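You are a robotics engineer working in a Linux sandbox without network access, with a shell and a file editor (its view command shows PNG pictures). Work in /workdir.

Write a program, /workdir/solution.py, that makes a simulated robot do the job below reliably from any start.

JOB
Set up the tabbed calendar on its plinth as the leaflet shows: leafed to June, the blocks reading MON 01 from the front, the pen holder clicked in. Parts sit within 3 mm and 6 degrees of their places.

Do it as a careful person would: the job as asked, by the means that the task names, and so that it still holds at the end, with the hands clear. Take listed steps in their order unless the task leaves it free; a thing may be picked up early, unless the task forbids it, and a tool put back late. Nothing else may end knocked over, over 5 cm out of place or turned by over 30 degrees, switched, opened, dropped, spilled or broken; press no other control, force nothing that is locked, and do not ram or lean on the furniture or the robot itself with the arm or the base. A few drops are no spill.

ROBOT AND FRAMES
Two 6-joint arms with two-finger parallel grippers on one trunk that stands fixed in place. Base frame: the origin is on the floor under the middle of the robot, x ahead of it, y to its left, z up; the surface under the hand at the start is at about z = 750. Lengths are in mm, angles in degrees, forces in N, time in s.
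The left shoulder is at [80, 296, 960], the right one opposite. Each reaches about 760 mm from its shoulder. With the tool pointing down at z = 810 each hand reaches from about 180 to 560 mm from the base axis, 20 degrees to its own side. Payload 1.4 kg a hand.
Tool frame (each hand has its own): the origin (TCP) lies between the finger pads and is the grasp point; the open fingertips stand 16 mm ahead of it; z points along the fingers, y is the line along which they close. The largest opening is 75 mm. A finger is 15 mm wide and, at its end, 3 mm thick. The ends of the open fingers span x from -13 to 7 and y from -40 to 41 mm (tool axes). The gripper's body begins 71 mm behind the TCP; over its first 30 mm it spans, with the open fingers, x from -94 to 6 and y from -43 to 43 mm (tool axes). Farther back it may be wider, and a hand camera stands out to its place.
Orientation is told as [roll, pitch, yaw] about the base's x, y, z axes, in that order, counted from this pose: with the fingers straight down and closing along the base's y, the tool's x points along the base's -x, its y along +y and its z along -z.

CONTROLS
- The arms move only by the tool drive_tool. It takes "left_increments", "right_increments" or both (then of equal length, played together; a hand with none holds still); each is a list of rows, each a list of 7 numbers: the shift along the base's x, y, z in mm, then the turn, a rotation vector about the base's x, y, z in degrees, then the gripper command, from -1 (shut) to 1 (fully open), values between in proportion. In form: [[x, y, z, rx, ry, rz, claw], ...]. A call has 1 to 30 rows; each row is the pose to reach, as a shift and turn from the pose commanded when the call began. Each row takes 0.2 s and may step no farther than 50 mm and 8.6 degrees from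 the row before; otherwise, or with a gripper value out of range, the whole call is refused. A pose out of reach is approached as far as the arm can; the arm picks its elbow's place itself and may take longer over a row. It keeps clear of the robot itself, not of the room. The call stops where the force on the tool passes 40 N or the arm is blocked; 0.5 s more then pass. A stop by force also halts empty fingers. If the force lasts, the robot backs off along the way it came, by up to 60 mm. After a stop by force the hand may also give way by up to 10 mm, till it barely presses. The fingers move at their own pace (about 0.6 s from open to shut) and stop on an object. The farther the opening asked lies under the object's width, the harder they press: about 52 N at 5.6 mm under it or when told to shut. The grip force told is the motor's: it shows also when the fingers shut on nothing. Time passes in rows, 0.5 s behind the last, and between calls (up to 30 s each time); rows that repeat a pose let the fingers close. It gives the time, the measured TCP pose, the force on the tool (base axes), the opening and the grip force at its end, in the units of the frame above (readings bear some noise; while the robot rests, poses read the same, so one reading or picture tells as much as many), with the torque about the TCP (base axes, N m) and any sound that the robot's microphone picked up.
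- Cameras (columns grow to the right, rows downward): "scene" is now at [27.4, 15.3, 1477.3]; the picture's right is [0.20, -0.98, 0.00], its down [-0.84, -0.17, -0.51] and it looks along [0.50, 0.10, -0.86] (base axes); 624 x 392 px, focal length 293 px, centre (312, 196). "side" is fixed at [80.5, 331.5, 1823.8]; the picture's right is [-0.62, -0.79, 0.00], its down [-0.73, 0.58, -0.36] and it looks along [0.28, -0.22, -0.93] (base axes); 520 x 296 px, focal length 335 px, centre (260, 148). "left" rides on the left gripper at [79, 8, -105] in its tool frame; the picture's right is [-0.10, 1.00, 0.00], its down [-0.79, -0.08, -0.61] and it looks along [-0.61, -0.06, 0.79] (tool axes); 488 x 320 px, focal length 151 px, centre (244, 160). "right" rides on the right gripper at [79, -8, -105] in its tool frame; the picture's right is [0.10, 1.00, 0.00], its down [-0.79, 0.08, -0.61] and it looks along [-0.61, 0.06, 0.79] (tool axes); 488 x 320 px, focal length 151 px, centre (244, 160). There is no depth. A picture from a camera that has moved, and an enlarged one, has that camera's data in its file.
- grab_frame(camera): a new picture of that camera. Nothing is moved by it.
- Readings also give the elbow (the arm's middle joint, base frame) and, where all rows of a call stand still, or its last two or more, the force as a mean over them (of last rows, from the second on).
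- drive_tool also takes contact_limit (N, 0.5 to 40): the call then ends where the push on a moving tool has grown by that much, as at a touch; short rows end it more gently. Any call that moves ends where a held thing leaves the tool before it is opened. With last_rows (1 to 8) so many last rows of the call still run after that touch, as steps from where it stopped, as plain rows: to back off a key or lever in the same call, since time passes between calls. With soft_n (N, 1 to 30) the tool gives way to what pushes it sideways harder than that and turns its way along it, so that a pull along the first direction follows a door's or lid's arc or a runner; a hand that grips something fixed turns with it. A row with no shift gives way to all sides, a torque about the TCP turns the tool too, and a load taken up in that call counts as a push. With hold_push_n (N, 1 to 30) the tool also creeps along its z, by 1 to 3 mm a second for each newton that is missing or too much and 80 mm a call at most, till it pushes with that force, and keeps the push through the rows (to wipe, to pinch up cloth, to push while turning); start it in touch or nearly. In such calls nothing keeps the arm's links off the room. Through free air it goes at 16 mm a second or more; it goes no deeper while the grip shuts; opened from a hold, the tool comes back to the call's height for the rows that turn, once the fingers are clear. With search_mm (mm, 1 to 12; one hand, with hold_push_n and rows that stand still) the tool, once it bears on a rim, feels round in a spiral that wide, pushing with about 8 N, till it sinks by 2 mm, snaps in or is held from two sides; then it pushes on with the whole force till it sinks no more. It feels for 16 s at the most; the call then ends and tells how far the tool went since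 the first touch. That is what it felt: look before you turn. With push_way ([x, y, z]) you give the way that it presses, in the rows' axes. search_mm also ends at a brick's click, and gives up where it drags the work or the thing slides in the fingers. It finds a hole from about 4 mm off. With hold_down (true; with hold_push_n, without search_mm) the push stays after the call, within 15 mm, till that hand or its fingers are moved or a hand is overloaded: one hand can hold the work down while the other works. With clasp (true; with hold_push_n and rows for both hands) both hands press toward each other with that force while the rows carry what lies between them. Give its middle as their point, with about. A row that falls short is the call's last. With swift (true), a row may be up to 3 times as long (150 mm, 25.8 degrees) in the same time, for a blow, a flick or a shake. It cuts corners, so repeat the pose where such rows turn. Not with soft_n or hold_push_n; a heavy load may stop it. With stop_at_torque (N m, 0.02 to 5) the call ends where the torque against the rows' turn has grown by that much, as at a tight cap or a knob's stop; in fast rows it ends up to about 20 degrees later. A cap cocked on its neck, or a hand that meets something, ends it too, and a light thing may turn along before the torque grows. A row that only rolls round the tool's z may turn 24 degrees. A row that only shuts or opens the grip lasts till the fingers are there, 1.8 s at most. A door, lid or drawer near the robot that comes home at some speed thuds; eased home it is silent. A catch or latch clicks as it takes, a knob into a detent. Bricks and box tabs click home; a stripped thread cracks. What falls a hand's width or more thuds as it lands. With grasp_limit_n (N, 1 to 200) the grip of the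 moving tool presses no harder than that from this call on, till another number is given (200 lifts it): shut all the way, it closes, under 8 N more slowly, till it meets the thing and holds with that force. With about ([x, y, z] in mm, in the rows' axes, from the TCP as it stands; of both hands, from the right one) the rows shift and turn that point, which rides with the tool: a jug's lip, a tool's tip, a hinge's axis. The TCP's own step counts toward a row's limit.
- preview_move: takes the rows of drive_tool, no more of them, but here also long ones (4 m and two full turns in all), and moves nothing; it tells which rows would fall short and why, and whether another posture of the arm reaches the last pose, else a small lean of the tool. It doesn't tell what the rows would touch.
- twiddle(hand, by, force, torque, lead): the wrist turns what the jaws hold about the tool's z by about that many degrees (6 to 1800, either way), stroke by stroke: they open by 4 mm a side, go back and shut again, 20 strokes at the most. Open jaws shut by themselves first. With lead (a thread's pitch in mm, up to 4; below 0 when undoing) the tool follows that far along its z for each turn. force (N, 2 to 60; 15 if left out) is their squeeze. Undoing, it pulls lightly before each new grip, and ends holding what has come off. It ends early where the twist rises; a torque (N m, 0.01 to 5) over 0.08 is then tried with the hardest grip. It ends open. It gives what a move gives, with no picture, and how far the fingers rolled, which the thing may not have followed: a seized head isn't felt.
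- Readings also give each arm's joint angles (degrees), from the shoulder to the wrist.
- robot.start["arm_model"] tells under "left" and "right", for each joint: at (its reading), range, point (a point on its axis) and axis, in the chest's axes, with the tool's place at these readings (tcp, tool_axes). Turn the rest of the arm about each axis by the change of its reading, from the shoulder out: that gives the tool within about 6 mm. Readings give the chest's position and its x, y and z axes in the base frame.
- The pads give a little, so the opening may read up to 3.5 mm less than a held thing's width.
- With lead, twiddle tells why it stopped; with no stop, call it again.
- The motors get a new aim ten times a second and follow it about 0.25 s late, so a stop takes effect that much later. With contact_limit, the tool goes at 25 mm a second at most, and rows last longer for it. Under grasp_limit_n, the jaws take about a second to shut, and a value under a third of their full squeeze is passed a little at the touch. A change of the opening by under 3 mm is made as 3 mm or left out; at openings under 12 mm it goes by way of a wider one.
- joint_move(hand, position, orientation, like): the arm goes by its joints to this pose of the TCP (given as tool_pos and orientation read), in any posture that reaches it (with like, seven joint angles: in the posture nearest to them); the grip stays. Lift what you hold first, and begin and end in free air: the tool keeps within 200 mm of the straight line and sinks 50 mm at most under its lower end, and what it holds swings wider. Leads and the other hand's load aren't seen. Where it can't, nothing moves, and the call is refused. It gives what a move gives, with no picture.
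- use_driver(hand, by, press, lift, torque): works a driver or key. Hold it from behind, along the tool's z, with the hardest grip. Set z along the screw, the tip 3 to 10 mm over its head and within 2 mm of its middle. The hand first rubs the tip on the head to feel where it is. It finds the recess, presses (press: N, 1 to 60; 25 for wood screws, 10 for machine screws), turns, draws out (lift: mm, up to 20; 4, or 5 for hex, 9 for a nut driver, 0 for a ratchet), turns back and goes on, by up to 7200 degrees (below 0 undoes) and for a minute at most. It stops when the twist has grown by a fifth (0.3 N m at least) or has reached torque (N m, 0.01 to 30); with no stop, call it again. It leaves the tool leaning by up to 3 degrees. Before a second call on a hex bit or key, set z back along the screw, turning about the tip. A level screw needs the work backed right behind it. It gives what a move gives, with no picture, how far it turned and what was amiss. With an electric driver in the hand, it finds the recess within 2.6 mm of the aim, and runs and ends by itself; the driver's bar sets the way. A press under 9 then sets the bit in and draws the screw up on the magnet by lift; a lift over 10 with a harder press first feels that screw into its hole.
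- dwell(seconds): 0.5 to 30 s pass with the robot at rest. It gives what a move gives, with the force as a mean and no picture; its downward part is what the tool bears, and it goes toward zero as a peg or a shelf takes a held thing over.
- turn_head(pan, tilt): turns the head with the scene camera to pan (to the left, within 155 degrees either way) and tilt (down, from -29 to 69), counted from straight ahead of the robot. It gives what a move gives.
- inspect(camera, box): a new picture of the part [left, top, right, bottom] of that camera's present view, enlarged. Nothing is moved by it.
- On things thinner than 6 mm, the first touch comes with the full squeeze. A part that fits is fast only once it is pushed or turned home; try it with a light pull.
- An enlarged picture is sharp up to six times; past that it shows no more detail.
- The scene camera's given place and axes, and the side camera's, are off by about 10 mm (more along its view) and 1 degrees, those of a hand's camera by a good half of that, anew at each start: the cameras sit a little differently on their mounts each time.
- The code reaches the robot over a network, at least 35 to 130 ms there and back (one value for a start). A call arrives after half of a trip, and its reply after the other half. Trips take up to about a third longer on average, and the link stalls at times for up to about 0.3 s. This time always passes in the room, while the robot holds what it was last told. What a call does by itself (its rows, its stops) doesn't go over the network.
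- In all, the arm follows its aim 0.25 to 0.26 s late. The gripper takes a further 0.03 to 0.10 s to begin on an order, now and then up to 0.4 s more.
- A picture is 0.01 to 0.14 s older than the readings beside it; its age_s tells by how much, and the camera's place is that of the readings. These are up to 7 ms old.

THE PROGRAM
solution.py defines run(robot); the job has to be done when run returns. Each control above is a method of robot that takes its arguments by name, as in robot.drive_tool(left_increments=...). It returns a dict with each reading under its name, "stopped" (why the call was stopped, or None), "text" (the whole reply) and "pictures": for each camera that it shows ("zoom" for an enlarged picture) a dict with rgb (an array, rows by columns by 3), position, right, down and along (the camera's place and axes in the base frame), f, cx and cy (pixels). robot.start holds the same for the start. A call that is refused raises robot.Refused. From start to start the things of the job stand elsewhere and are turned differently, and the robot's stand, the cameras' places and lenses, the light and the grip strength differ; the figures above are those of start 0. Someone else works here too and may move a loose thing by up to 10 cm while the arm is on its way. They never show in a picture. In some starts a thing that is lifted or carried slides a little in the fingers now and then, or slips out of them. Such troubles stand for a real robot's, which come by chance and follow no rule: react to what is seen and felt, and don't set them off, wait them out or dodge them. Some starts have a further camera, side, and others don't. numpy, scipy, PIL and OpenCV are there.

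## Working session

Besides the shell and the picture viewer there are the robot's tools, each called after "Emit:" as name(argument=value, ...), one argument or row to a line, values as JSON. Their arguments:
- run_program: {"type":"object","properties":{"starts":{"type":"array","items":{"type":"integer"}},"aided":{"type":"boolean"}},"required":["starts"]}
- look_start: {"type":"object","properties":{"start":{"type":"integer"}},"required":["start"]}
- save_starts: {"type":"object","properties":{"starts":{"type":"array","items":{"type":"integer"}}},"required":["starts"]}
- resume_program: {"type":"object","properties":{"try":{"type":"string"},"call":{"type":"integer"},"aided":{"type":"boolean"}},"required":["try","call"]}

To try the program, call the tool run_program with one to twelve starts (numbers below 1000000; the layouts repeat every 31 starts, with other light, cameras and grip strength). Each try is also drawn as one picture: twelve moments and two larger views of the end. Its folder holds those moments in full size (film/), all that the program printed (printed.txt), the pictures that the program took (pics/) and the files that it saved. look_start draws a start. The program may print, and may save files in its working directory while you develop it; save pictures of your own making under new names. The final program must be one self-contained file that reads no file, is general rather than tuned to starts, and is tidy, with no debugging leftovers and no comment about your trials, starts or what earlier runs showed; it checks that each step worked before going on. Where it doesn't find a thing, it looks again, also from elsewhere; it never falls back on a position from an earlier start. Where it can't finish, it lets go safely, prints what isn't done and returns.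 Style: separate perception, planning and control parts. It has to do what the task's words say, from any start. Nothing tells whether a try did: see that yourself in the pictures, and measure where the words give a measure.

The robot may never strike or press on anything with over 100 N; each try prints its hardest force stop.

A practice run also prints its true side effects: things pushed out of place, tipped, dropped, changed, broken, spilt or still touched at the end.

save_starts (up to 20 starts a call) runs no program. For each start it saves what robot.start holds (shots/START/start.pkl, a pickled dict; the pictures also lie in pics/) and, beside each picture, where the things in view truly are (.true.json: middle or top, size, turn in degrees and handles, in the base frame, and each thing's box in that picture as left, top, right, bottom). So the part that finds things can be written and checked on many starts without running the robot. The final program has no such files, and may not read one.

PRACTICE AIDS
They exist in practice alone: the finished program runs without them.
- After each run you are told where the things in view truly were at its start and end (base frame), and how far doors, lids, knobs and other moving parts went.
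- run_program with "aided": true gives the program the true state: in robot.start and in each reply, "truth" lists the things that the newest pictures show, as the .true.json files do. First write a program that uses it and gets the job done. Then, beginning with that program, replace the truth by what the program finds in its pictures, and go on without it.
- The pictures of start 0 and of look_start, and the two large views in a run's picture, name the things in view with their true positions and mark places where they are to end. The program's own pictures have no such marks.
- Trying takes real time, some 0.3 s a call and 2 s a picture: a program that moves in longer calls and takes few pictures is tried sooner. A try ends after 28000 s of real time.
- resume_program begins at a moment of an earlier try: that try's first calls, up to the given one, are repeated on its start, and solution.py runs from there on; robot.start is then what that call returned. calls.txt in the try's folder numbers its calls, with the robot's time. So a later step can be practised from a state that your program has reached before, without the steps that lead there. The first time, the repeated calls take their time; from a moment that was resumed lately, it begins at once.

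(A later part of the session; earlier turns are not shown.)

Emit:
run_program(
  starts=[99,103,104,105,106,107,108,109,110,111],
  aided=true,
)

```text
start 99: the program ran to its end; ended at 621 s after 509 calls; force stops 0; side effects: none; picture: runs/092_start99/film.png
truly, at the start (base frame, mm): calendar plinth middle [505.0, 39.0, 764.0], turned -90.0 degrees; date cube middle [455.0, -334.0, 770.0], turned 112.0 degrees; tabbed calendar middle [473.0, 377.0, 794.0], turned -90.0 degrees; weekday block middle [407.0, -233.0, 770.0], turned -82.0 degrees; date cube middle [339.0, -297.0, 770.0], turned -173.0 degrees; desk pen middle [576.0, -253.0, 827.0], turned -90.0 degrees; pen holder middle [577.0, -195.0, 807.0], turned -90.0 degrees; desk pad middle [477.0, 77.0, 752.0], turned -90.0 degrees; back board middle [462.0, 377.0, 792.0], turned to -0.0 degrees (shut 0.0, open 28.0); tabbed january leaf middle [482.0, 375.0, 798.0], turned to -0.0 degrees (shut 0.0, open 329.0); tabbed march leaf middle [482.0, 375.0, 798.0], turned to -0.0 degrees (shut 0.0, open 329.0); tabbed may leaf middle [483.0, 375.0, 797.0], turned to -0.0 degrees (shut 0.0, open 329.0); tabbed july leaf middle [483.0, 375.0, 797.0], turned to -0.0 degrees (shut 0.0, open 329.0); tabbed september leaf middle [483.0, 375.0, 796.0], turned to -0.0 degrees (shut 0.0, open 329.0); pen middle [450.0, -655.0, 755.0], turned 5.0 degrees; tabbed november leaf middle [484.0, 375.0, 796.0], turned to -0.0 degrees (shut 0.0, open 329.0)
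truly, at the end (base frame, mm): calendar plinth middle [505.0, 40.0, 764.0], turned -90.0 degrees; date cube middle [443.0, 62.0, 782.0], turned -91.0 degrees; tabbed calendar middle [519.0, 57.0, 855.0], turned -90.0 degrees; weekday block middle [443.0, 119.0, 782.0], turned -90.0 degrees; date cube middle [443.0, 21.0, 782.0], turned -91.0 degrees; desk pen middle [453.0, -95.0, 846.0], turned -60.0 degrees; pen holder middle [452.0, -95.0, 791.0], turned -135.0 degrees; memo block middle [501.0, 377.0, 773.0], turned -91.0 degrees; pen middle [450.0, -655.0, 755.0], turned 5.0 degrees; pen middle [490.0, -610.0, 755.0], turned -10.0 degrees; highlighter middle [470.0, -705.0, 759.0], turned -4.0 degrees
truly, parts that move: back board turns from 0 (shut) to 28 (open) degrees: -0 at the start, -0 to 27.9 on the way, 27.7 at the end; tabbed january leaf turns from 0 (shut) to 329 (open) degrees: -0 at the start, -0 to 330.3 on the way, 329.4 at the end; tabbed march leaf turns from 0 (shut) to 329 (open) degrees: -0 at the start, -0 to 329.9 on the way, 329.4 at the end; tabbed may leaf turns from 0 (shut) to 329 (open) degrees: -0 at the start, -0 to 329.5 on the way, 329.5 at the end; tabbed july leaf turns from 0 (shut) to 329 (open) degrees: -0 at the start, -0 to -0 on the way, -0 at the end; tabbed september leaf turns from 0 (shut) to 329 (open) degrees: -0 at the start, -0 to -0 on the way, -0 at the end; tabbed november leaf turns from 0 (shut) to 329 (open) degrees: -0 at the start, -0 to -0 on the way, -0 at the end; tabbed february leaf turns from 0 (shut) to 329 (open) degrees: -0 at the start, -0 to 330.3 on the way, 329.5 at the end
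Trouble: the calendar can't be pushed toward its place.
Trouble: the calendar can't be pushed toward its place.
Trouble: the calendar can't be pushed toward its place.
Trouble: the calendar can't be pushed toward its place.
Trouble: the calendar can't be pushed toward its place.
Not done: centring the calendar.

start 103: the program ran to its end; ended at 586 s after 436 calls; force stops 0; side effects: none; picture: runs/092_start103/film.png
truly, at the start (base frame, mm): calendar plinth middle [466.0, 62.0, 764.0], turned -90.0 degrees; date cube middle [303.0, -261.0, 770.0], turned -145.0 degrees; tabbed calendar middle [433.0, 400.0, 794.0], turned -90.0 degrees; weekday block middle [378.0, -217.0, 770.0], turned -101.0 degrees; date cube middle [401.0, -339.0, 769.0], turned -60.0 degrees; desk pen middle [537.0, -230.0, 827.0], turned -90.0 degrees; pen holder middle [538.0, -172.0, 807.0], turned -90.0 degrees; desk pad middle [438.0, 100.0, 752.0], turned -90.0 degrees; pen middle [400.0, -605.0, 755.0], turned 5.0 degrees; pen middle [440.0, -560.0, 755.0], turned -10.0 degrees; highlighter middle [420.0, -655.0, 759.0], turned -4.0 degrees; back board middle [422.0, 400.0, 792.0], turned to -0.0 degrees (shut 0.0, open 28.0); tabbed january leaf middle [442.0, 398.0, 798.0], turned to -0.0 degrees (shut 0.0, open 329.0); tabbed march leaf middle [443.0, 398.0, 798.0], turned to -0.0 degrees (shut 0.0, open 329.0); tabbed may leaf middle [443.0, 398.0, 797.0], turned to -0.0 degrees (shut 0.0, open 329.0); tabbed july leaf middle [443.0, 398.0, 797.0], turned to -0.0 degrees (shut 0.0, open 329.0)
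truly, at the end (base frame, mm): calendar plinth middle [466.0, 62.0, 764.0], turned -90.0 degrees; date cube middle [404.0, 85.0, 782.0], turned -90.0 degrees; tabbed calendar middle [477.0, 80.0, 855.0], turned -90.0 degrees; weekday block middle [404.0, 142.0, 782.0], turned -90.0 degrees; date cube middle [343.0, -405.0, 765.0], turned -77.0 degrees; desk pen middle [415.0, -71.0, 846.0], turned -75.0 degrees; pen holder middle [413.0, -72.0, 791.0], turned -77.0 degrees; memo block middle [462.0, 400.0, 773.0], turned -90.0 degrees; pen middle [400.0, -605.0, 755.0], turned 5.0 degrees; pen middle [440.0, -560.0, 755.0], turned -10.0 degrees; highlighter middle [420.0, -655.0, 759.0], turned -4.0 degrees; pad of post slips middle [370.0, -800.0, 754.0], turned -86.0 degrees; sticky notes middle [590.0, -630.0, 755.0], turned -78.0 degrees
truly, parts that move: back board turns from 0 (shut) to 28 (open) degrees: -0 at the start, -0 to 28 on the way, 28 at the end; tabbed january leaf turns from 0 (shut) to 329 (open) degrees: -0 at the start, -0 to 329.8 on the way, 329.2 at the end; tabbed march leaf turns from 0 (shut) to 329 (open) degrees: -0 at the start, -0 to 329.4 on the way, 329.2 at the end; tabbed may leaf turns from 0 (shut) to 329 (open) degrees: -0 at the start, -0 to 329.2 on the way, 329.2 at the end; tabbed july leaf turns from 0 (shut) to 329 (open) degrees: -0 at the start, -0 to -0 on the way, -0 at the end; tabbed february leaf turns from 0 (shut) to 329 (open) degrees: -0 at the start, -0 to 329.8 on the way, 329.2 at the end; tabbed april leaf turns from 0 (shut) to 329 (open) degrees: -0 at the start, -0 to 329.2 on the way, 329.2 at the end; tabbed june leaf turns from 0 (shut) to 329 (open) degrees: -0 at the start, -0 to -0 on the way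, -0 at the end
Trouble: the red cube is not where it was.
Trouble: the red cube is out of reach.
Trouble: the red cube is out of reach.
Trouble: the red cube is out of reach.
Trouble: the red cube is out of reach.
Trouble: the red cube is out of reach.
Trouble: the red cube is out of reach.
Trouble: the red cube is out of reach.
Trouble: the red cube is out of reach.
Not done: seating the red cube.

start 104: the program ran to its end; ended at 558 s after 455 calls; force stops 0; side effects: none; picture: runs/092_start104/film.png
truly, at the start (base frame, mm): calendar plinth middle [466.0, 62.0, 764.0], turned -90.0 degrees; date cube middle [283.0, -119.0, 770.0], turned 106.0 degrees; tabbed calendar middle [433.0, 400.0, 794.0], turned -90.0 degrees; weekday block middle [391.0, -213.0, 770.0], turned 173.0 degrees; date cube middle [347.0, -278.0, 770.0], turned 63.0 degrees; desk pen middle [537.0, -230.0, 827.0], turned -90.0 degrees; pen holder middle [538.0, -172.0, 807.0], turned -90.0 degrees; desk pad middle [438.0, 100.0, 752.0], turned -90.0 degrees; pen middle [400.0, -605.0, 755.0], turned 5.0 degrees; pen middle [440.0, -560.0, 755.0], turned -10.0 degrees; highlighter middle [420.0, -655.0, 759.0], turned -4.0 degrees; back board middle [422.0, 400.0, 792.0], turned to -0.0 degrees (shut 0.0, open 28.0); tabbed january leaf middle [442.0, 398.0, 798.0], turned to -0.0 degrees (shut 0.0, open 329.0); tabbed march leaf middle [443.0, 398.0, 798.0], turned to -0.0 degrees (shut 0.0, open 329.0); tabbed may leaf middle [443.0, 398.0, 797.0], turned to -0.0 degrees (shut 0.0, open 329.0); tabbed july leaf middle [443.0, 398.0, 797.0], turned to -0.0 degrees (shut 0.0, open 329.0)
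truly, at the end (base frame, mm): calendar plinth middle [466.0, 62.0, 764.0], turned -90.0 degrees; date cube middle [404.0, 85.0, 782.0], turned -90.0 degrees; tabbed calendar middle [478.0, 80.0, 855.0], turned -90.0 degrees; weekday block middle [404.0, 141.0, 782.0], turned -90.0 degrees; date cube middle [404.0, 43.0, 782.0], turned -90.0 degrees; desk pen middle [412.0, -73.0, 846.0], turned -74.0 degrees; pen holder middle [413.0, -72.0, 791.0], turned -77.0 degrees; pen middle [400.0, -605.0, 755.0], turned 5.0 degrees; memo block middle [463.0, 400.0, 773.0], turned -90.0 degrees; pen middle [440.0, -560.0, 755.0], turned -10.0 degrees; highlighter middle [420.0, -655.0, 759.0], turned -4.0 degrees; pad of post slips middle [370.0, -800.0, 754.0], turned -86.0 degrees
truly, parts that move: back board turns from 0 (shut) to 28 (open) degrees: -0 at the start, -0 to 28 on the way, 28 at the end; tabbed january leaf turns from 0 (shut) to 329 (open) degrees: -0 at the start, -0 to 330 on the way, 329.2 at the end; tabbed march leaf turns from 0 (shut) to 329 (open) degrees: -0 at the start, -0 to 329.7 on the way, 329.2 at the end; tabbed may leaf turns from 0 (shut) to 329 (open) degrees: -0 at the start, -0 to 329.2 on the way, 329.2 at the end; tabbed july leaf turns from 0 (shut) to 329 (open) degrees: -0 at the start, -0 to -0 on the way, -0 at the end; tabbed february leaf turns from 0 (shut) to 329 (open) degrees: -0 at the start, -0 to 330 on the way, 329.2 at the end; tabbed april leaf turns from 0 (shut) to 329 (open) degrees: -0 at the start, -0 to 329.7 on the way, 329.2 at the end; tabbed june leaf turns from 0 (shut) to 329 (open) degrees: -0 at the start, -0 to -0 on the way, -0 at the end
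The calendar is set up.

start 105: the program ran to its end; ended at 618 s after 486 calls; force stops 0; side effects: none; picture: runs/092_start105/film.png
truly, at the start (base frame, mm): calendar plinth middle [409.0, 61.0, 764.0], turned 80.0 degrees; date cube middle [542.0, -315.0, 769.0], turned 128.0 degrees; tabbed calendar middle [377.0, 339.0, 794.0], turned -91.0 degrees; weekday block middle [306.0, -270.0, 770.0], turned -83.0 degrees; date cube middle [252.0, -299.0, 770.0], turned -155.0 degrees; desk pen middle [475.0, -292.0, 827.0], turned -90.0 degrees; pen holder middle [476.0, -234.0, 807.0], turned -91.0 degrees; desk pad middle [379.0, 39.0, 752.0], turned -91.0 degrees; drilled block middle [476.0, -262.0, 772.0], turned -91.0 degrees; back board middle [366.0, 339.0, 792.0], turned to -0.0 degrees (shut 0.0, open 28.0); tabbed january leaf middle [386.0, 337.0, 798.0], turned to -0.0 degrees (shut 0.0, open 329.0); tabbed march leaf middle [386.0, 337.0, 798.0], turned to -0.0 degrees (shut 0.0, open 329.0); tabbed may leaf middle [386.0, 337.0, 797.0], turned to -0.0 degrees (shut 0.0, open 329.0); tabbed july leaf middle [387.0, 337.0, 797.0], turned to -0.0 degrees (shut 0.0, open 329.0); tabbed september leaf middle [387.0, 337.0, 796.0], turned to -0.0 degrees (shut 0.0, open 329.0); tabbed november leaf middle [387.0, 337.0, 796.0], turned to -0.0 degrees (shut 0.0, open 329.0)
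truly, at the end (base frame, mm): calendar plinth middle [401.0, 2.0, 764.0], turned -90.0 degrees; date cube middle [338.0, 25.0, 782.0], turned -90.0 degrees; tabbed calendar middle [413.0, 20.0, 855.0], turned -91.0 degrees; weekday block middle [338.0, 82.0, 782.0], turned -90.0 degrees; date cube middle [339.0, -16.0, 782.0], turned -90.0 degrees; desk pen middle [348.0, -131.0, 846.0], turned -58.0 degrees; pen holder middle [347.0, -132.0, 791.0], turned -1.0 degrees; memo block middle [391.0, 340.0, 773.0], turned -96.0 degrees; pen middle [390.0, -610.0, 755.0], turned -10.0 degrees; pen middle [350.0, -655.0, 755.0], turned 5.0 degrees; highlighter middle [370.0, -705.0, 759.0], turned -4.0 degrees; drilled block middle [475.0, -263.0, 772.0], turned -91.0 degrees; sticky notes middle [540.0, -680.0, 755.0], turned -78.0 degrees
truly, parts that move: back board turns from 0 (shut) to 28 (open) degrees: -0 at the start, -0 to 28 on the way, 28 at the end; tabbed january leaf turns from 0 (shut) to 329 (open) degrees: -0 at the start, -0 to 330.1 on the way, 329.2 at the end; tabbed march leaf turns from 0 (shut) to 329 (open) degrees: -0 at the start, -0 to 330.1 on the way, 329.2 at the end; tabbed may leaf turns from 0 (shut) to 329 (open) degrees: -0 at the start, -0 to 329.2 on the way, 329.2 at the end; tabbed july leaf turns from 0 (shut) to 329 (open) degrees: -0 at the start, -0 to -0 on the way, -0 at the end; tabbed september leaf turns from 0 (shut) to 329 (open) degrees: -0 at the start, -0 to -0 on the way, -0 at the end; tabbed november leaf turns from 0 (shut) to 329 (open) degrees: -0 at the start, -0 to -0 on the way, -0 at the end; tabbed february leaf turns from 0 (shut) to 329 (open) degrees: -0 at the start, -0 to 330.1 on the way, 329.2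 at the end
The calendar is set up.

start 106: the program ran to its end; ended at 535 s after 466 calls; force stops 0; side effects: none; picture: runs/092_start106/film.png
truly, at the start (base frame, mm): calendar plinth middle [416.0, -88.0, 764.0], turned -90.0 degrees; date cube middle [418.0, -419.0, 770.0], turned 125.0 degrees; tabbed calendar middle [383.0, 250.0, 794.0], turned -90.0 degrees; weekday block middle [350.0, -368.0, 770.0], turned -169.0 degrees; date cube middle [479.0, -478.0, 770.0], turned 166.0 degrees; desk pen middle [487.0, -380.0, 827.0], turned -90.0 degrees; pen holder middle [488.0, -322.0, 807.0], turned -90.0 degrees; desk pad middle [388.0, -50.0, 752.0], turned -90.0 degrees; back board middle [372.0, 250.0, 792.0], turned to -0.0 degrees (shut 0.0, open 28.0); tabbed january leaf middle [392.0, 248.0, 798.0], turned to -0.0 degrees (shut 0.0, open 329.0); tabbed march leaf middle [393.0, 248.0, 798.0], turned to -0.0 degrees (shut 0.0, open 329.0); tabbed may leaf middle [393.0, 248.0, 797.0], turned to -0.0 degrees (shut 0.0, open 329.0); tabbed july leaf middle [393.0, 248.0, 797.0], turned to -0.0 degrees (shut 0.0, open 329.0); tabbed september leaf middle [394.0, 248.0, 796.0], turned to -0.0 degrees (shut 0.0, open 329.0); tabbed november leaf middle [394.0, 248.0, 796.0], turned to -0.0 degrees (shut 0.0, open 329.0); tabbed february leaf middle [392.0, 252.0, 798.0], turned to -0.0 degrees (shut 0.0, open 329.0)
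truly, at the end (base frame, mm): calendar plinth middle [415.0, -88.0, 764.0], turned -90.0 degrees; date cube middle [353.0, -65.0, 782.0], turned -90.0 degrees; tabbed calendar middle [427.0, -69.0, 855.0], turned -91.0 degrees; weekday block middle [353.0, -8.0, 782.0], turned -90.0 degrees; date cube middle [353.0, -106.0, 782.0], turned -90.0 degrees; desk pen middle [362.0, -224.0, 846.0], turned -56.0 degrees; pen holder middle [362.0, -222.0, 791.0], turned 136.0 degrees; memo block middle [394.0, 251.0, 773.0], turned -96.0 degrees; pen middle [390.0, -710.0, 755.0], turned -10.0 degrees; drilled block middle [484.0, -349.0, 772.0], turned -92.0 degrees; pen middle [350.0, -755.0, 755.0], turned 5.0 degrees; highlighter middle [370.0, -805.0, 759.0], turned -4.0 degrees
truly, parts that move: back board turns from 0 (shut) to 28 (open) degrees: -0 at the start, -0 to 28 on the way, 28 at the end; tabbed january leaf turns from 0 (shut) to 329 (open) degrees: -0 at the start, -0 to 329.9 on the way, 329.2 at the end; tabbed march leaf turns from 0 (shut) to 329 (open) degrees: -0 at the start, -0 to 329.8 on the way, 329.2 at the end; tabbed may leaf turns from 0 (shut) to 329 (open) degrees: -0 at the start, -0 to 329.3 on the way, 329.2 at the end; tabbed july leaf turns from 0 (shut) to 329 (open) degrees: -0 at the start, -0 to -0 on the way, -0 at the end; tabbed september leaf turns from 0 (shut) to 329 (open) degrees: -0 at the start, -0 to -0 on the way, -0 at the end; tabbed november leaf turns from 0 (shut) to 329 (open) degrees: -0 at the start, -0 to -0 on the way, -0 at the end; tabbed february leaf turns from 0 (shut) to 329 (open) degrees: -0 at the start, -0 to 329.9 on the way, 329.2 at the end
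Trouble: the desk pen missed its holder.
Trouble: the desk pen missed its holder.
The calendar is set up.

start 107: the program ran to its end; ended at 442 s after 300 calls; force stops 0; side effects: none; picture: runs/092_start107/film.png
truly, at the start (base frame, mm): calendar plinth middle [512.0, 116.0, 764.0], turned -90.0 degrees; date cube middle [352.0, 155.0, 770.0], turned 13.0 degrees; tabbed calendar middle [482.0, 454.0, 794.0], turned -90.0 degrees; weekday block middle [412.0, -156.0, 770.0], turned -82.0 degrees; date cube middle [362.0, -175.0, 770.0], turned 99.0 degrees; desk pen middle [581.0, -177.0, 827.0], turned -90.0 degrees; pen holder middle [582.0, -119.0, 807.0], turned -90.0 degrees; desk pad middle [484.0, 154.0, 752.0], turned -90.0 degrees; pen middle [450.0, -555.0, 755.0], turned 5.0 degrees; pen middle [490.0, -510.0, 755.0], turned -10.0 degrees; highlighter middle [470.0, -605.0, 759.0], turned -4.0 degrees; back board middle [471.0, 454.0, 792.0], turned to -0.0 degrees (shut 0.0, open 28.0); tabbed january leaf middle [491.0, 452.0, 798.0], turned to -0.0 degrees (shut 0.0, open 329.0); tabbed march leaf middle [491.0, 452.0, 798.0], turned to -0.0 degrees (shut 0.0, open 329.0); tabbed may leaf middle [492.0, 452.0, 797.0], turned to -0.0 degrees (shut 0.0, open 329.0); tabbed july leaf middle [492.0, 452.0, 797.0], turned to -0.0 degrees (shut 0.0, open 329.0)
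truly, at the end (base frame, mm): calendar plinth middle [513.0, 116.0, 764.0], turned -90.0 degrees; date cube middle [352.0, 155.0, 770.0], turned 13.0 degrees; tabbed calendar middle [501.0, 232.0, 778.0], turned -130.0 degrees; weekday block middle [412.0, -156.0, 770.0], turned -82.0 degrees; date cube middle [362.0, -175.0, 770.0], turned 99.0 degrees; desk pen middle [581.0, -177.0, 827.0], turned -90.0 degrees; pen holder middle [582.0, -119.0, 807.0], turned -90.0 degrees; pen middle [450.0, -555.0, 755.0], turned 5.0 degrees; memo block middle [511.0, 453.0, 773.0], turned -91.0 degrees; pen middle [490.0, -510.0, 755.0], turned -10.0 degrees; highlighter middle [470.0, -605.0, 759.0], turned -4.0 degrees; pad of post slips middle [420.0, -750.0, 754.0], turned -86.0 degrees; back board middle [492.0, 240.0, 775.0], turned to -0.0 degrees (shut 0.0, open 28.0); tabbed february leaf middle [509.0, 228.0, 782.0], turned to -0.0 degrees (shut 0.0, open 329.0); tabbed january leaf middle [506.0, 225.0, 782.0], turned to -0.0 degrees (shut 0.0, open 329.0); tabbed april leaf middle [509.0, 228.0, 781.0], turned to -0.0 degrees (shut 0.0, open 329.0)
truly, parts that move: back board turns from 0 (shut) to 28 (open) degrees: -0 at the start, -0 to -0 on the way, -0 at the end; tabbed january leaf turns from 0 (shut) to 329 (open) degrees: -0 at the start, -0 to -0 on the way, -0 at the end; tabbed march leaf turns from 0 (shut) to 329 (open) degrees: -0 at the start, -0 to -0 on the way, -0 at the end; tabbed may leaf turns from 0 (shut) to 329 (open) degrees: -0 at the start, -0 to -0 on the way, -0 at the end; tabbed july leaf turns from 0 (shut) to 329 (open) degrees: -0 at the start, -0 to -0 on the way, -0 at the end; tabbed february leaf turns from 0 (shut)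 to 329 (open) degrees: -0 at the start, -0 to -0 on the way, -0 at the end; tabbed april leaf turns from 0 (shut) to 329 (open) degrees: -0 at the start, -0 to -0 on the way, -0 at the end; tabbed june leaf turns from 0 (shut) to 329 (open) degrees: -0 at the start, -0 to -0 on the way, -0 at the end
Trouble: the calendar's back board has swung in.
Trouble: there is no way for the calendar.
Trouble: there is no way for the calendar.
Trouble: there is no way for the calendar.
Trouble: there is no way for the calendar.
Not done: standing the calendar in the grooves; leafing to June; centring the calendar; seating the weekday block; seating the white cube; seating the red cube; seating the pen holder; seating the desk pen.

start 108: the program ran to its end; ended at 561 s after 476 calls; force stops 0; side effects: none; picture: runs/092_start108/film.png
truly, at the start (base frame, mm): calendar plinth middle [443.0, -32.0, 764.0], turned -108.0 degrees; date cube middle [348.0, -393.0, 770.0], turned 172.0 degrees; tabbed calendar middle [426.0, 301.0, 794.0], turned -90.0 degrees; weekday block middle [363.0, -309.0, 770.0], turned -82.0 degrees; date cube middle [447.0, -275.0, 770.0], turned 163.0 degrees; desk pen middle [532.0, -328.0, 827.0], turned -90.0 degrees; pen holder middle [533.0, -270.0, 807.0], turned -90.0 degrees; desk pad middle [432.0, 2.0, 752.0], turned -90.0 degrees; back board middle [415.0, 301.0, 792.0], turned to -0.0 degrees (shut 0.0, open 28.0); tabbed january leaf middle [435.0, 300.0, 798.0], turned to -0.0 degrees (shut 0.0, open 329.0); tabbed march leaf middle [435.0, 300.0, 798.0], turned to -0.0 degrees (shut 0.0, open 329.0); tabbed may leaf middle [436.0, 300.0, 797.0], turned to -0.0 degrees (shut 0.0, open 329.0); tabbed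 july leaf middle [436.0, 300.0, 797.0], turned to -0.0 degrees (shut 0.0, open 329.0); tabbed september leaf middle [436.0, 300.0, 796.0], turned to -0.0 degrees (shut 0.0, open 329.0); tabbed november leaf middle [437.0, 300.0, 796.0], turned to -0.0 degrees (shut 0.0, open 329.0); tabbed february leaf middle [435.0, 303.0, 798.0], turned to -0.0 degrees (shut 0.0, open 329.0)
truly, at the end (base frame, mm): calendar plinth middle [453.0, -34.0, 764.0], turned -90.0 degrees; date cube middle [390.0, -11.0, 782.0], turned -90.0 degrees; tabbed calendar middle [464.0, -18.0, 855.0], turned -91.0 degrees; weekday block middle [391.0, 46.0, 782.0], turned -91.0 degrees; date cube middle [390.0, -52.0, 782.0], turned -91.0 degrees; desk pen middle [400.0, -169.0, 846.0], turned -75.0 degrees; pen holder middle [399.0, -168.0, 791.0], turned -60.0 degrees; memo block middle [443.0, 302.0, 773.0], turned -96.0 degrees; pen middle [440.0, -660.0, 755.0], turned -10.0 degrees; pen middle [400.0, -705.0, 755.0], turned 5.0 degrees; drilled block middle [531.0, -298.0, 772.0], turned -90.0 degrees; highlighter middle [420.0, -755.0, 759.0], turned -4.0 degrees
truly, parts that move: back board turns from 0 (shut) to 28 (open) degrees: -0 at the start, -0 to 28 on the way, 28 at the end; tabbed january leaf turns from 0 (shut) to 329 (open) degrees: -0 at the start, -0 to 329.7 on the way, 329.2 at the end; tabbed march leaf turns from 0 (shut) to 329 (open) degrees: -0 at the start, -0 to 329.6 on the way, 329.2 at the end; tabbed may leaf turns from 0 (shut) to 329 (open) degrees: -0 at the start, -0 to 329.3 on the way, 329.2 at the end; tabbed july leaf turns from 0 (shut) to 329 (open) degrees: -0 at the start, -0 to -0 on the way, -0 at the end; tabbed september leaf turns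 from 0 (shut) to 329 (open) degrees: -0 at the start, -0 to -0 on the way, -0 at the end; tabbed november leaf turns from 0 (shut) to 329 (open) degrees: -0 at the start, -0 to -0 on the way, -0 at the end; tabbed february leaf turns from 0 (shut) to 329 (open) degrees: -0 at the start, -0 to 329.7 on the way, 329.2 at the end
The calendar is set up.

start 109: the program ran to its end; ended at 542 s after 458 calls; force stops 0; side effects: none; picture: runs/092_start109/film.png
truly, at the start (base frame, mm): calendar plinth middle [427.0, 100.0, 764.0], turned -89.0 degrees; date cube middle [299.0, 111.0, 770.0], turned -149.0 degrees; tabbed calendar middle [383.0, 400.0, 794.0], turned -90.0 degrees; weekday block middle [337.0, -224.0, 770.0], turned -5.0 degrees; date cube middle [409.0, -206.0, 770.0], turned 158.0 degrees; desk pen middle [487.0, -230.0, 827.0], turned -90.0 degrees; pen holder middle [488.0, -172.0, 807.0], turned -90.0 degrees; desk pad middle [388.0, 100.0, 752.0], turned -90.0 degrees; pen middle [390.0, -560.0, 755.0], turned -10.0 degrees; pen middle [350.0, -605.0, 755.0], turned 5.0 degrees; highlighter middle [370.0, -655.0, 759.0], turned -4.0 degrees; tabbed january leaf middle [392.0, 398.0, 798.0], turned to -0.0 degrees (shut 0.0, open 329.0); back board middle [372.0, 400.0, 792.0], turned to -0.0 degrees (shut 0.0, open 28.0); tabbed march leaf middle [393.0, 398.0, 798.0], turned to -0.0 degrees (shut 0.0, open 329.0); tabbed may leaf middle [393.0, 398.0, 797.0], turned to -0.0 degrees (shut 0.0, open 329.0); tabbed july leaf middle [393.0, 398.0, 797.0], turned to -0.0 degrees (shut 0.0, open 329.0)
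truly, at the end (base frame, mm): calendar plinth middle [427.0, 100.0, 764.0], turned -89.0 degrees; date cube middle [365.0, 121.0, 782.0], turned -90.0 degrees; tabbed calendar middle [439.0, 119.0, 855.0], turned -90.0 degrees; weekday block middle [365.0, 178.0, 782.0], turned -89.0 degrees; date cube middle [365.0, 80.0, 782.0], turned -89.0 degrees; desk pen middle [376.0, -34.0, 846.0], turned -58.0 degrees; pen holder middle [376.0, -35.0, 791.0], turned -77.0 degrees; memo block middle [413.0, 400.0, 773.0], turned -90.0 degrees; pen middle [350.0, -605.0, 755.0], turned 5.0 degrees; pen middle [390.0, -560.0, 755.0], turned -10.0 degrees; highlighter middle [370.0, -655.0, 759.0], turned -4.0 degrees; pad of post slips middle [320.0, -800.0, 754.0], turned -86.0 degrees; sticky notes middle [540.0, -630.0, 755.0], turned -78.0 degrees; tabbed june leaf middle [439.0, 121.0, 865.0], turned to -0.0 degrees (shut 0.0, open 329.0); tabbed august leaf middle [439.0, 121.0, 865.0], turned to -0.0 degrees (shut 0.0, open 329.0); tabbed october leaf middle [440.0, 121.0, 865.0], turned to -0.0 degrees (shut 0.0, open 329.0)
truly, parts that move: tabbed january leaf turns from 0 (shut) to 329 (open) degrees: -0 at the start, -0 to 329.6 on the way, 329.2 at the end; back board turns from 0 (shut) to 28 (open) degrees: -0 at the start, -0 to 28 on the way, 28 at the end; tabbed march leaf turns from 0 (shut) to 329 (open) degrees: -0 at the start, -0 to 329.4 on the way, 329.2 at the end; tabbed may leaf turns from 0 (shut) to 329 (open) degrees: -0 at the start, -0 to 329.2 on the way, 329.2 at the end; tabbed july leaf turns from 0 (shut) to 329 (open) degrees: -0 at the start, -0 to -0 on the way, -0 at the end; tabbed february leaf turns from 0 (shut) to 329 (open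) degrees: -0 at the start, -0 to 329.6 on the way, 329.2 at the end; tabbed april leaf turns from 0 (shut) to 329 (open) degrees: -0 at the start, -0 to 329.4 on the way, 329.2 at the end; tabbed june leaf turns from 0 (shut) to 329 (open) degrees: -0 at the start, -0 to -0 on the way, -0 at the end
The calendar is set up.

start 110: the program ran to its end; ended at 553 s after 462 calls; force stops 0; side effects: none; picture: runs/092_start110/film.png
truly, at the start (base frame, mm): calendar plinth middle [459.0, -53.0, 764.0], turned -91.0 degrees; date cube middle [457.0, -253.0, 770.0], turned -93.0 degrees; tabbed calendar middle [430.0, 285.0, 794.0], turned -91.0 degrees; weekday block middle [374.0, -340.0, 770.0], turned -171.0 degrees; date cube middle [287.0, -205.0, 770.0], turned -82.0 degrees; desk pen middle [527.0, -347.0, 827.0], turned -91.0 degrees; pen holder middle [528.0, -289.0, 807.0], turned -91.0 degrees; desk pad middle [431.0, -15.0, 752.0], turned -91.0 degrees; back board middle [419.0, 285.0, 792.0], turned to -0.0 degrees (shut 0.0, open 28.0); tabbed january leaf middle [439.0, 283.0, 798.0], turned to -0.0 degrees (shut 0.0, open 329.0); tabbed march leaf middle [439.0, 283.0, 798.0], turned to -0.0 degrees (shut 0.0, open 329.0); tabbed may leaf middle [440.0, 283.0, 797.0], turned to -0.0 degrees (shut 0.0, open 329.0); tabbed july leaf middle [440.0, 283.0, 797.0], turned to -0.0 degrees (shut 0.0, open 329.0); tabbed september leaf middle [440.0, 283.0, 796.0], turned to -0.0 degrees (shut 0.0, open 329.0); tabbed november leaf middle [441.0, 283.0, 796.0], turned to -0.0 degrees (shut 0.0, open 329.0); tabbed february leaf middle [439.0, 286.0, 798.0], turned to -0.0 degrees (shut 0.0, open 329.0)
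truly, at the end (base frame, mm): calendar plinth middle [457.0, -52.0, 764.0], turned -91.0 degrees; date cube middle [395.0, -29.0, 782.0], turned -91.0 degrees; tabbed calendar middle [470.0, -34.0, 855.0], turned -92.0 degrees; weekday block middle [397.0, 29.0, 782.0], turned -91.0 degrees; date cube middle [394.0, -69.0, 782.0], turned -91.0 degrees; desk pen middle [400.0, -187.0, 846.0], turned -65.0 degrees; pen holder middle [402.0, -186.0, 791.0], turned 89.0 degrees; memo block middle [447.0, 285.0, 773.0], turned -97.0 degrees; pen middle [440.0, -660.0, 755.0], turned -10.0 degrees; pen middle [400.0, -705.0, 755.0], turned 5.0 degrees; drilled block middle [526.0, -317.0, 772.0], turned -91.0 degrees; highlighter middle [420.0, -755.0, 759.0], turned -4.0 degrees
truly, parts that move: back board turns from 0 (shut) to 28 (open) degrees: -0 at the start, -0 to 28 on the way, 27.9 at the end; tabbed january leaf turns from 0 (shut) to 329 (open) degrees: -0 at the start, -0 to 329.8 on the way, 329.3 at the end; tabbed march leaf turns from 0 (shut) to 329 (open) degrees: -0 at the start, -0 to 329.4 on the way, 329.3 at the end; tabbed may leaf turns from 0 (shut) to 329 (open) degrees: -0 at the start, -0 to 329.4 on the way, 329.3 at the end; tabbed july leaf turns from 0 (shut) to 329 (open) degrees: -0 at the start, -0 to -0 on the way, -0 at the end; tabbed september leaf turns from 0 (shut) to 329 (open) degrees: -0 at the start, -0 to -0 on the way, -0 at the end; tabbed november leaf turns from 0 (shut) to 329 (open) degrees: -0 at the start, -0 to -0 on the way, -0 at the end; tabbed february leaf turns from 0 (shut) to 329 (open) degrees: -0 at the start, -0 to 329.8 on the way, 329.3 at the end
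The calendar is set up.

start 111: the program ran to its end; ended at 574 s after 414 calls; force stops 0; side effects: none; picture: runs/092_start111/film.png
truly, at the start (base frame, mm): calendar plinth middle [466.0, -38.0, 764.0], turned -90.0 degrees; date cube middle [306.0, 8.0, 770.0], turned -103.0 degrees; tabbed calendar middle [433.0, 300.0, 794.0], turned -90.0 degrees; weekday block middle [368.0, -310.0, 770.0], turned -82.0 degrees; date cube middle [439.0, -388.0, 770.0], turned 40.0 degrees; desk pen middle [537.0, -330.0, 827.0], turned -90.0 degrees; pen holder middle [538.0, -272.0, 807.0], turned -90.0 degrees; drilled block middle [538.0, -300.0, 772.0], turned -90.0 degrees; desk pad middle [438.0, 0.0, 752.0], turned -90.0 degrees; back board middle [422.0, 300.0, 792.0], turned to -0.0 degrees (shut 0.0, open 28.0); tabbed january leaf middle [442.0, 298.0, 798.0], turned to -0.0 degrees (shut 0.0, open 329.0); tabbed march leaf middle [443.0, 298.0, 798.0], turned to -0.0 degrees (shut 0.0, open 329.0); tabbed may leaf middle [443.0, 298.0, 797.0], turned to -0.0 degrees (shut 0.0, open 329.0); tabbed july leaf middle [443.0, 298.0, 797.0], turned to -0.0 degrees (shut 0.0, open 329.0); tabbed september leaf middle [444.0, 298.0, 796.0], turned to -0.0 degrees (shut 0.0, open 329.0); tabbed november leaf middle [444.0, 298.0, 796.0], turned to -0.0 degrees (shut 0.0, open 329.0)
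truly, at the end (base frame, mm): calendar plinth middle [466.0, -38.0, 764.0], turned -90.0 degrees; date cube middle [306.0, 8.0, 770.0], turned -103.0 degrees; tabbed calendar middle [479.0, -23.0, 855.0], turned -90.0 degrees; weekday block middle [368.0, -310.0, 770.0], turned -82.0 degrees; date cube middle [439.0, -388.0, 770.0], turned 40.0 degrees; desk pen middle [537.0, -330.0, 827.0], turned -90.0 degrees; pen holder middle [538.0, -272.0, 807.0], turned -90.0 degrees; pen middle [440.0, -660.0, 755.0], turned -10.0 degrees; memo block middle [461.0, 299.0, 773.0], turned -91.0 degrees; pen middle [400.0, -705.0, 755.0], turned 5.0 degrees; highlighter middle [420.0, -755.0, 759.0], turned -4.0 degrees; drilled block middle [538.0, -300.0, 772.0], turned -90.0 degrees
truly, parts that move: back board turns from 0 (shut) to 28 (open) degrees: -0 at the start, -0 to 26.6 on the way, 26.6 at the end; tabbed january leaf turns from 0 (shut) to 329 (open) degrees: -0 at the start, -0 to -0 on the way, -0 at the end; tabbed march leaf turns from 0 (shut) to 329 (open) degrees: -0 at the start, -0 to -0 on the way, -0 at the end; tabbed may leaf turns from 0 (shut) to 329 (open) degrees: -0 at the start, -0 to -0 on the way, -0 at the end; tabbed july leaf turns from 0 (shut) to 329 (open) degrees: -0 at the start, -0 to -0 on the way, -0 at the end; tabbed september leaf turns from 0 (shut) to 329 (open) degrees: -0 at the start, -0 to -0 on the way, -0 at the end; tabbed november leaf turns from 0 (shut) to 329 (open) degrees: -0 at the start, -0 to -0 on the way, -0 at the end; tabbed february leaf turns from 0 (shut) to 329 (open) degrees: -0 at the start, -0 to -0 on the way, -0 at the end
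Trouble: the calendar slipped from the right hand.
Trouble: the calendar is nowhere to be seen.
Trouble: the calendar is nowhere to be seen.
Trouble: the calendar is nowhere to be seen.
Trouble: the calendar is nowhere to be seen.
Trouble: the calendar is nowhere to be seen.
Not done: standing the calendar in the grooves; leafing to June; centring the calendar; seating the weekday block; seating the white cube; seating the red cube; seating the pen holder; seating the desk pen.
```

```bash
cd /workdir && ./sd 092; cat runs/092*/log.txt | ./py -c "
import sys,re,collections,numpy as np
D=collections.defaultdict(list)
for l in sys.stdin:
    m=re.match(r' \[\d+\] (\S+) (\S+) (\d+) .* wk (\S+)',l)
    if m and float(m[2])>.5: D[m[1]].append(float(m[4]))
for k,v in D.items(): print(k,len(v),np.sort(v)[:5])"
```

```text
== 092_start103
TROUBLE seat_red the red cube is not where it was call 273
TROUBLE seat_red the red cube is out of reach call 285
END cube[-0.3 0.4 -0.3] 0/0 cale[-0.4 -0.3 -0.8] 0/76 bloc[-0.4 0.4 -0.3] 0/0 pen[-1.6 2.3 0. ] 15/2 hold[-0.6 0.3 0. ] 13/0
== 092_start104

END cube[-0.3 0.4 -0.3] 0/0 cale[-0.4 0.7 -0.8] 0/76 bloc[0.6 0.4 -0.3] 0/0 cube[0.7 0.4 -0.3] 0/0 pen[0.4 -0.7 0. ] 16/2 hold[-0.6 0.3 0. ] 13/0
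== 092_start105
move_plinth None call 86
move_plinth None call 124
END cube[-0.3 -0.6 -0.3] 0/0 cale[-0.4 0.7 -0.8] -1/76 bloc[-0.4 -0.6 -0.3] 0/0 cube[-0.3 0.4 -0.3] 0/0 pen[-1.6 0.3 0. ] 32/2 hold[-0.6 -0.7 0. ] 89/0
== 092_start106
TROUBLE seat_pen the desk pen missed its holder call 400
END cube[-0.3 0.4 -0.3] 0/0 cale[-1.4 0.7 -0.8] -1/76 bloc[-0.4 0.4 -0.3] 0/0 cube[-0.3 0.4 -0.3] 0/0 pen[1.4 0.3 0. ] 34/1 hold[-0.6 0.3 0. ] -134/1
== 092_start107
TROUBLE stand_calendar the calendar's back board has swung in call 174
TROUBLE stand_calendar there is no way for the calendar call 188
END cale[6.6 -6.3 0.2] 0/80
== 092_start108
move_plinth None call 88
END cube[-0.3 -0.6 -0.3] 0/0 cale[1.6 -0.3 -0.8] -1/76 bloc[-0.4 0.4 -0.3] -1/0 cube[-0.3 -0.6 -0.3] -1/0 pen[0.4 0.3 0. ] 15/1 hold[-0.6 -0.7 0. ] 30/0
== 092_start109

END cube[0.6 0.8 -0.3] -1/0 cale[-1.2 1. -0.8] -1/76 bloc[0.5 1.8 -0.3] 0/0 cube[0.6 0.1 -0.3] 0/0 pen[-1.5 -0. 0. ] 31/1 hold[-0.5 -0. 0. ] 12/0
== 092_start110

END cube[0.8 0. -0.3] 0/0 cale[-0.6 1.4 -0.8] -1/76 bloc[-0.3 1. -0.3] 0/0 cube[-0.2 -0.3 -0.3] 0/0 pen[1.4 -1.3 0. ] 26/2 hold[0.3 0.6 0. ] -180/0
== 092_start111
 HALT right stopped in row 1 (right hand): the held thing left the tool; the commanded pose is now the measured one [18.7 21.3 97.9 17.1 43.7 -65.1]
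TROUBLE stand_calendar the calendar slipped from the right hand call 91
TROUBLE stand_calendar the calendar is nowhere to be seen call 164
END cale[2.6 1.7 -0.8] 0/77
== 092_start99
TROUBLE nudge_calendar the calendar can't be pushed toward its place call 253
END cube[0.7 0.4 -0.3] -1/0 cale[0.6 2.7 -0.8] 0/76 bloc[0.6 0.4 -0.3] 0/0 cube[0.7 0.4 -0.3] -1/0 pen[0.4 1.3 0. ] 30/1 hold[0.4 0.3 0. ] -45/0
find_pad 20 [0.54 0.59 0.72 0.73 0.73]
sight_large_plinth 231 [0.   0.06 0.42 0.49 0.49]
level_on_plinth 10 [0.75 0.76 0.79 0.84 0.86]
sight_large_calendar 20 [0.56 0.56 0.56 0.58 0.59]
sight_large_rack 46 [0.56 0.57 0.61 0.63 0.63]
sight_socketed_holder 50 [0.53 0.54 0.62 0.64 0.66]
sight_socketed_pen 42 [0.46 0.5  0.52 0.56 0.64]
sight_block_weekday 77 [0.39 0.39 0.44 0.44 0.46]
sight_block_white 78 [0.4  0.57 0.58 0.73 0.74]
sight_block_red 86 [0.66 0.67 0.67 0.67 0.67]
measure_mount 20 [0.9  0.92 0.93 0.96 0.96]
calibrate 101 [0.48 0.51 0.59 0.6  0.61]
learn_print 10 [0.63 0.63 0.67 0.67 0.67]
lift_calendar 20 [0.85 0.87 0.88 0.88 0.88]
take_by_rings 21 [0.67 0.68 0.69 0.69 0.7 ]
swing_open 14 [0.64 0.7  0.72 0.73 0.74]
watch_calendar 90 [0.5  0.57 0.57 0.57 0.58]
inspect_calendar 200 [0.49 0.5  0.51 0.52 0.52]
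come_to_calendar 47 [0.54 0.56 0.57 0.59 0.59]
measure_grip 104 [0.37 0.42 0.43 0.44 0.46]
sight_plinth_past_weekday 16 [0.23 0.36 0.41 0.42 0.43]
sight_plinth_past_white 16 [0.61 0.64 0.65 0.67 0.69]
sight_base 24 [0.33 0.68 0.76 0.77 0.78]
sight_plinth_past_holder 16 [0.29 0.46 0.52 0.54 0.54]
sight_plinth_past_pen 20 [0.52 0.54 0.55 0.59 0.59]
sight_plinth_past_red 14 [0.   0.39 0.55 0.72 0.8 ]
move_plinth 3 [0.45 0.68 0.8 ]
```

```bash
cd /workdir && ls && wc src/* && cat src/job.py
```

```text
backup
build.py
dbg
dev
final.py
mont.py
pics
py
rd
rs
runs
sd
shots
show
sm
solution.py
src
start0
tr
      0       0       0 src/__pycache__
    313    1640   14972 src/arms.py
    107     514    4893 src/cell.py
    108     548    4889 src/eyes.py
    128     363    3097 src/geometry.py
      6      67     353 src/header.txt
    518    2976   27371 src/job.py
    323    2324   17160 src/parts.py
    433    3042   21997 src/plans.py
    186    1035    8719 src/room.py
    282    1907   16212 src/survey.py
    425    2722   21711 src/vision.py
   2829   17138  141374 totalwc: src/__pycache__: Is a directory
```

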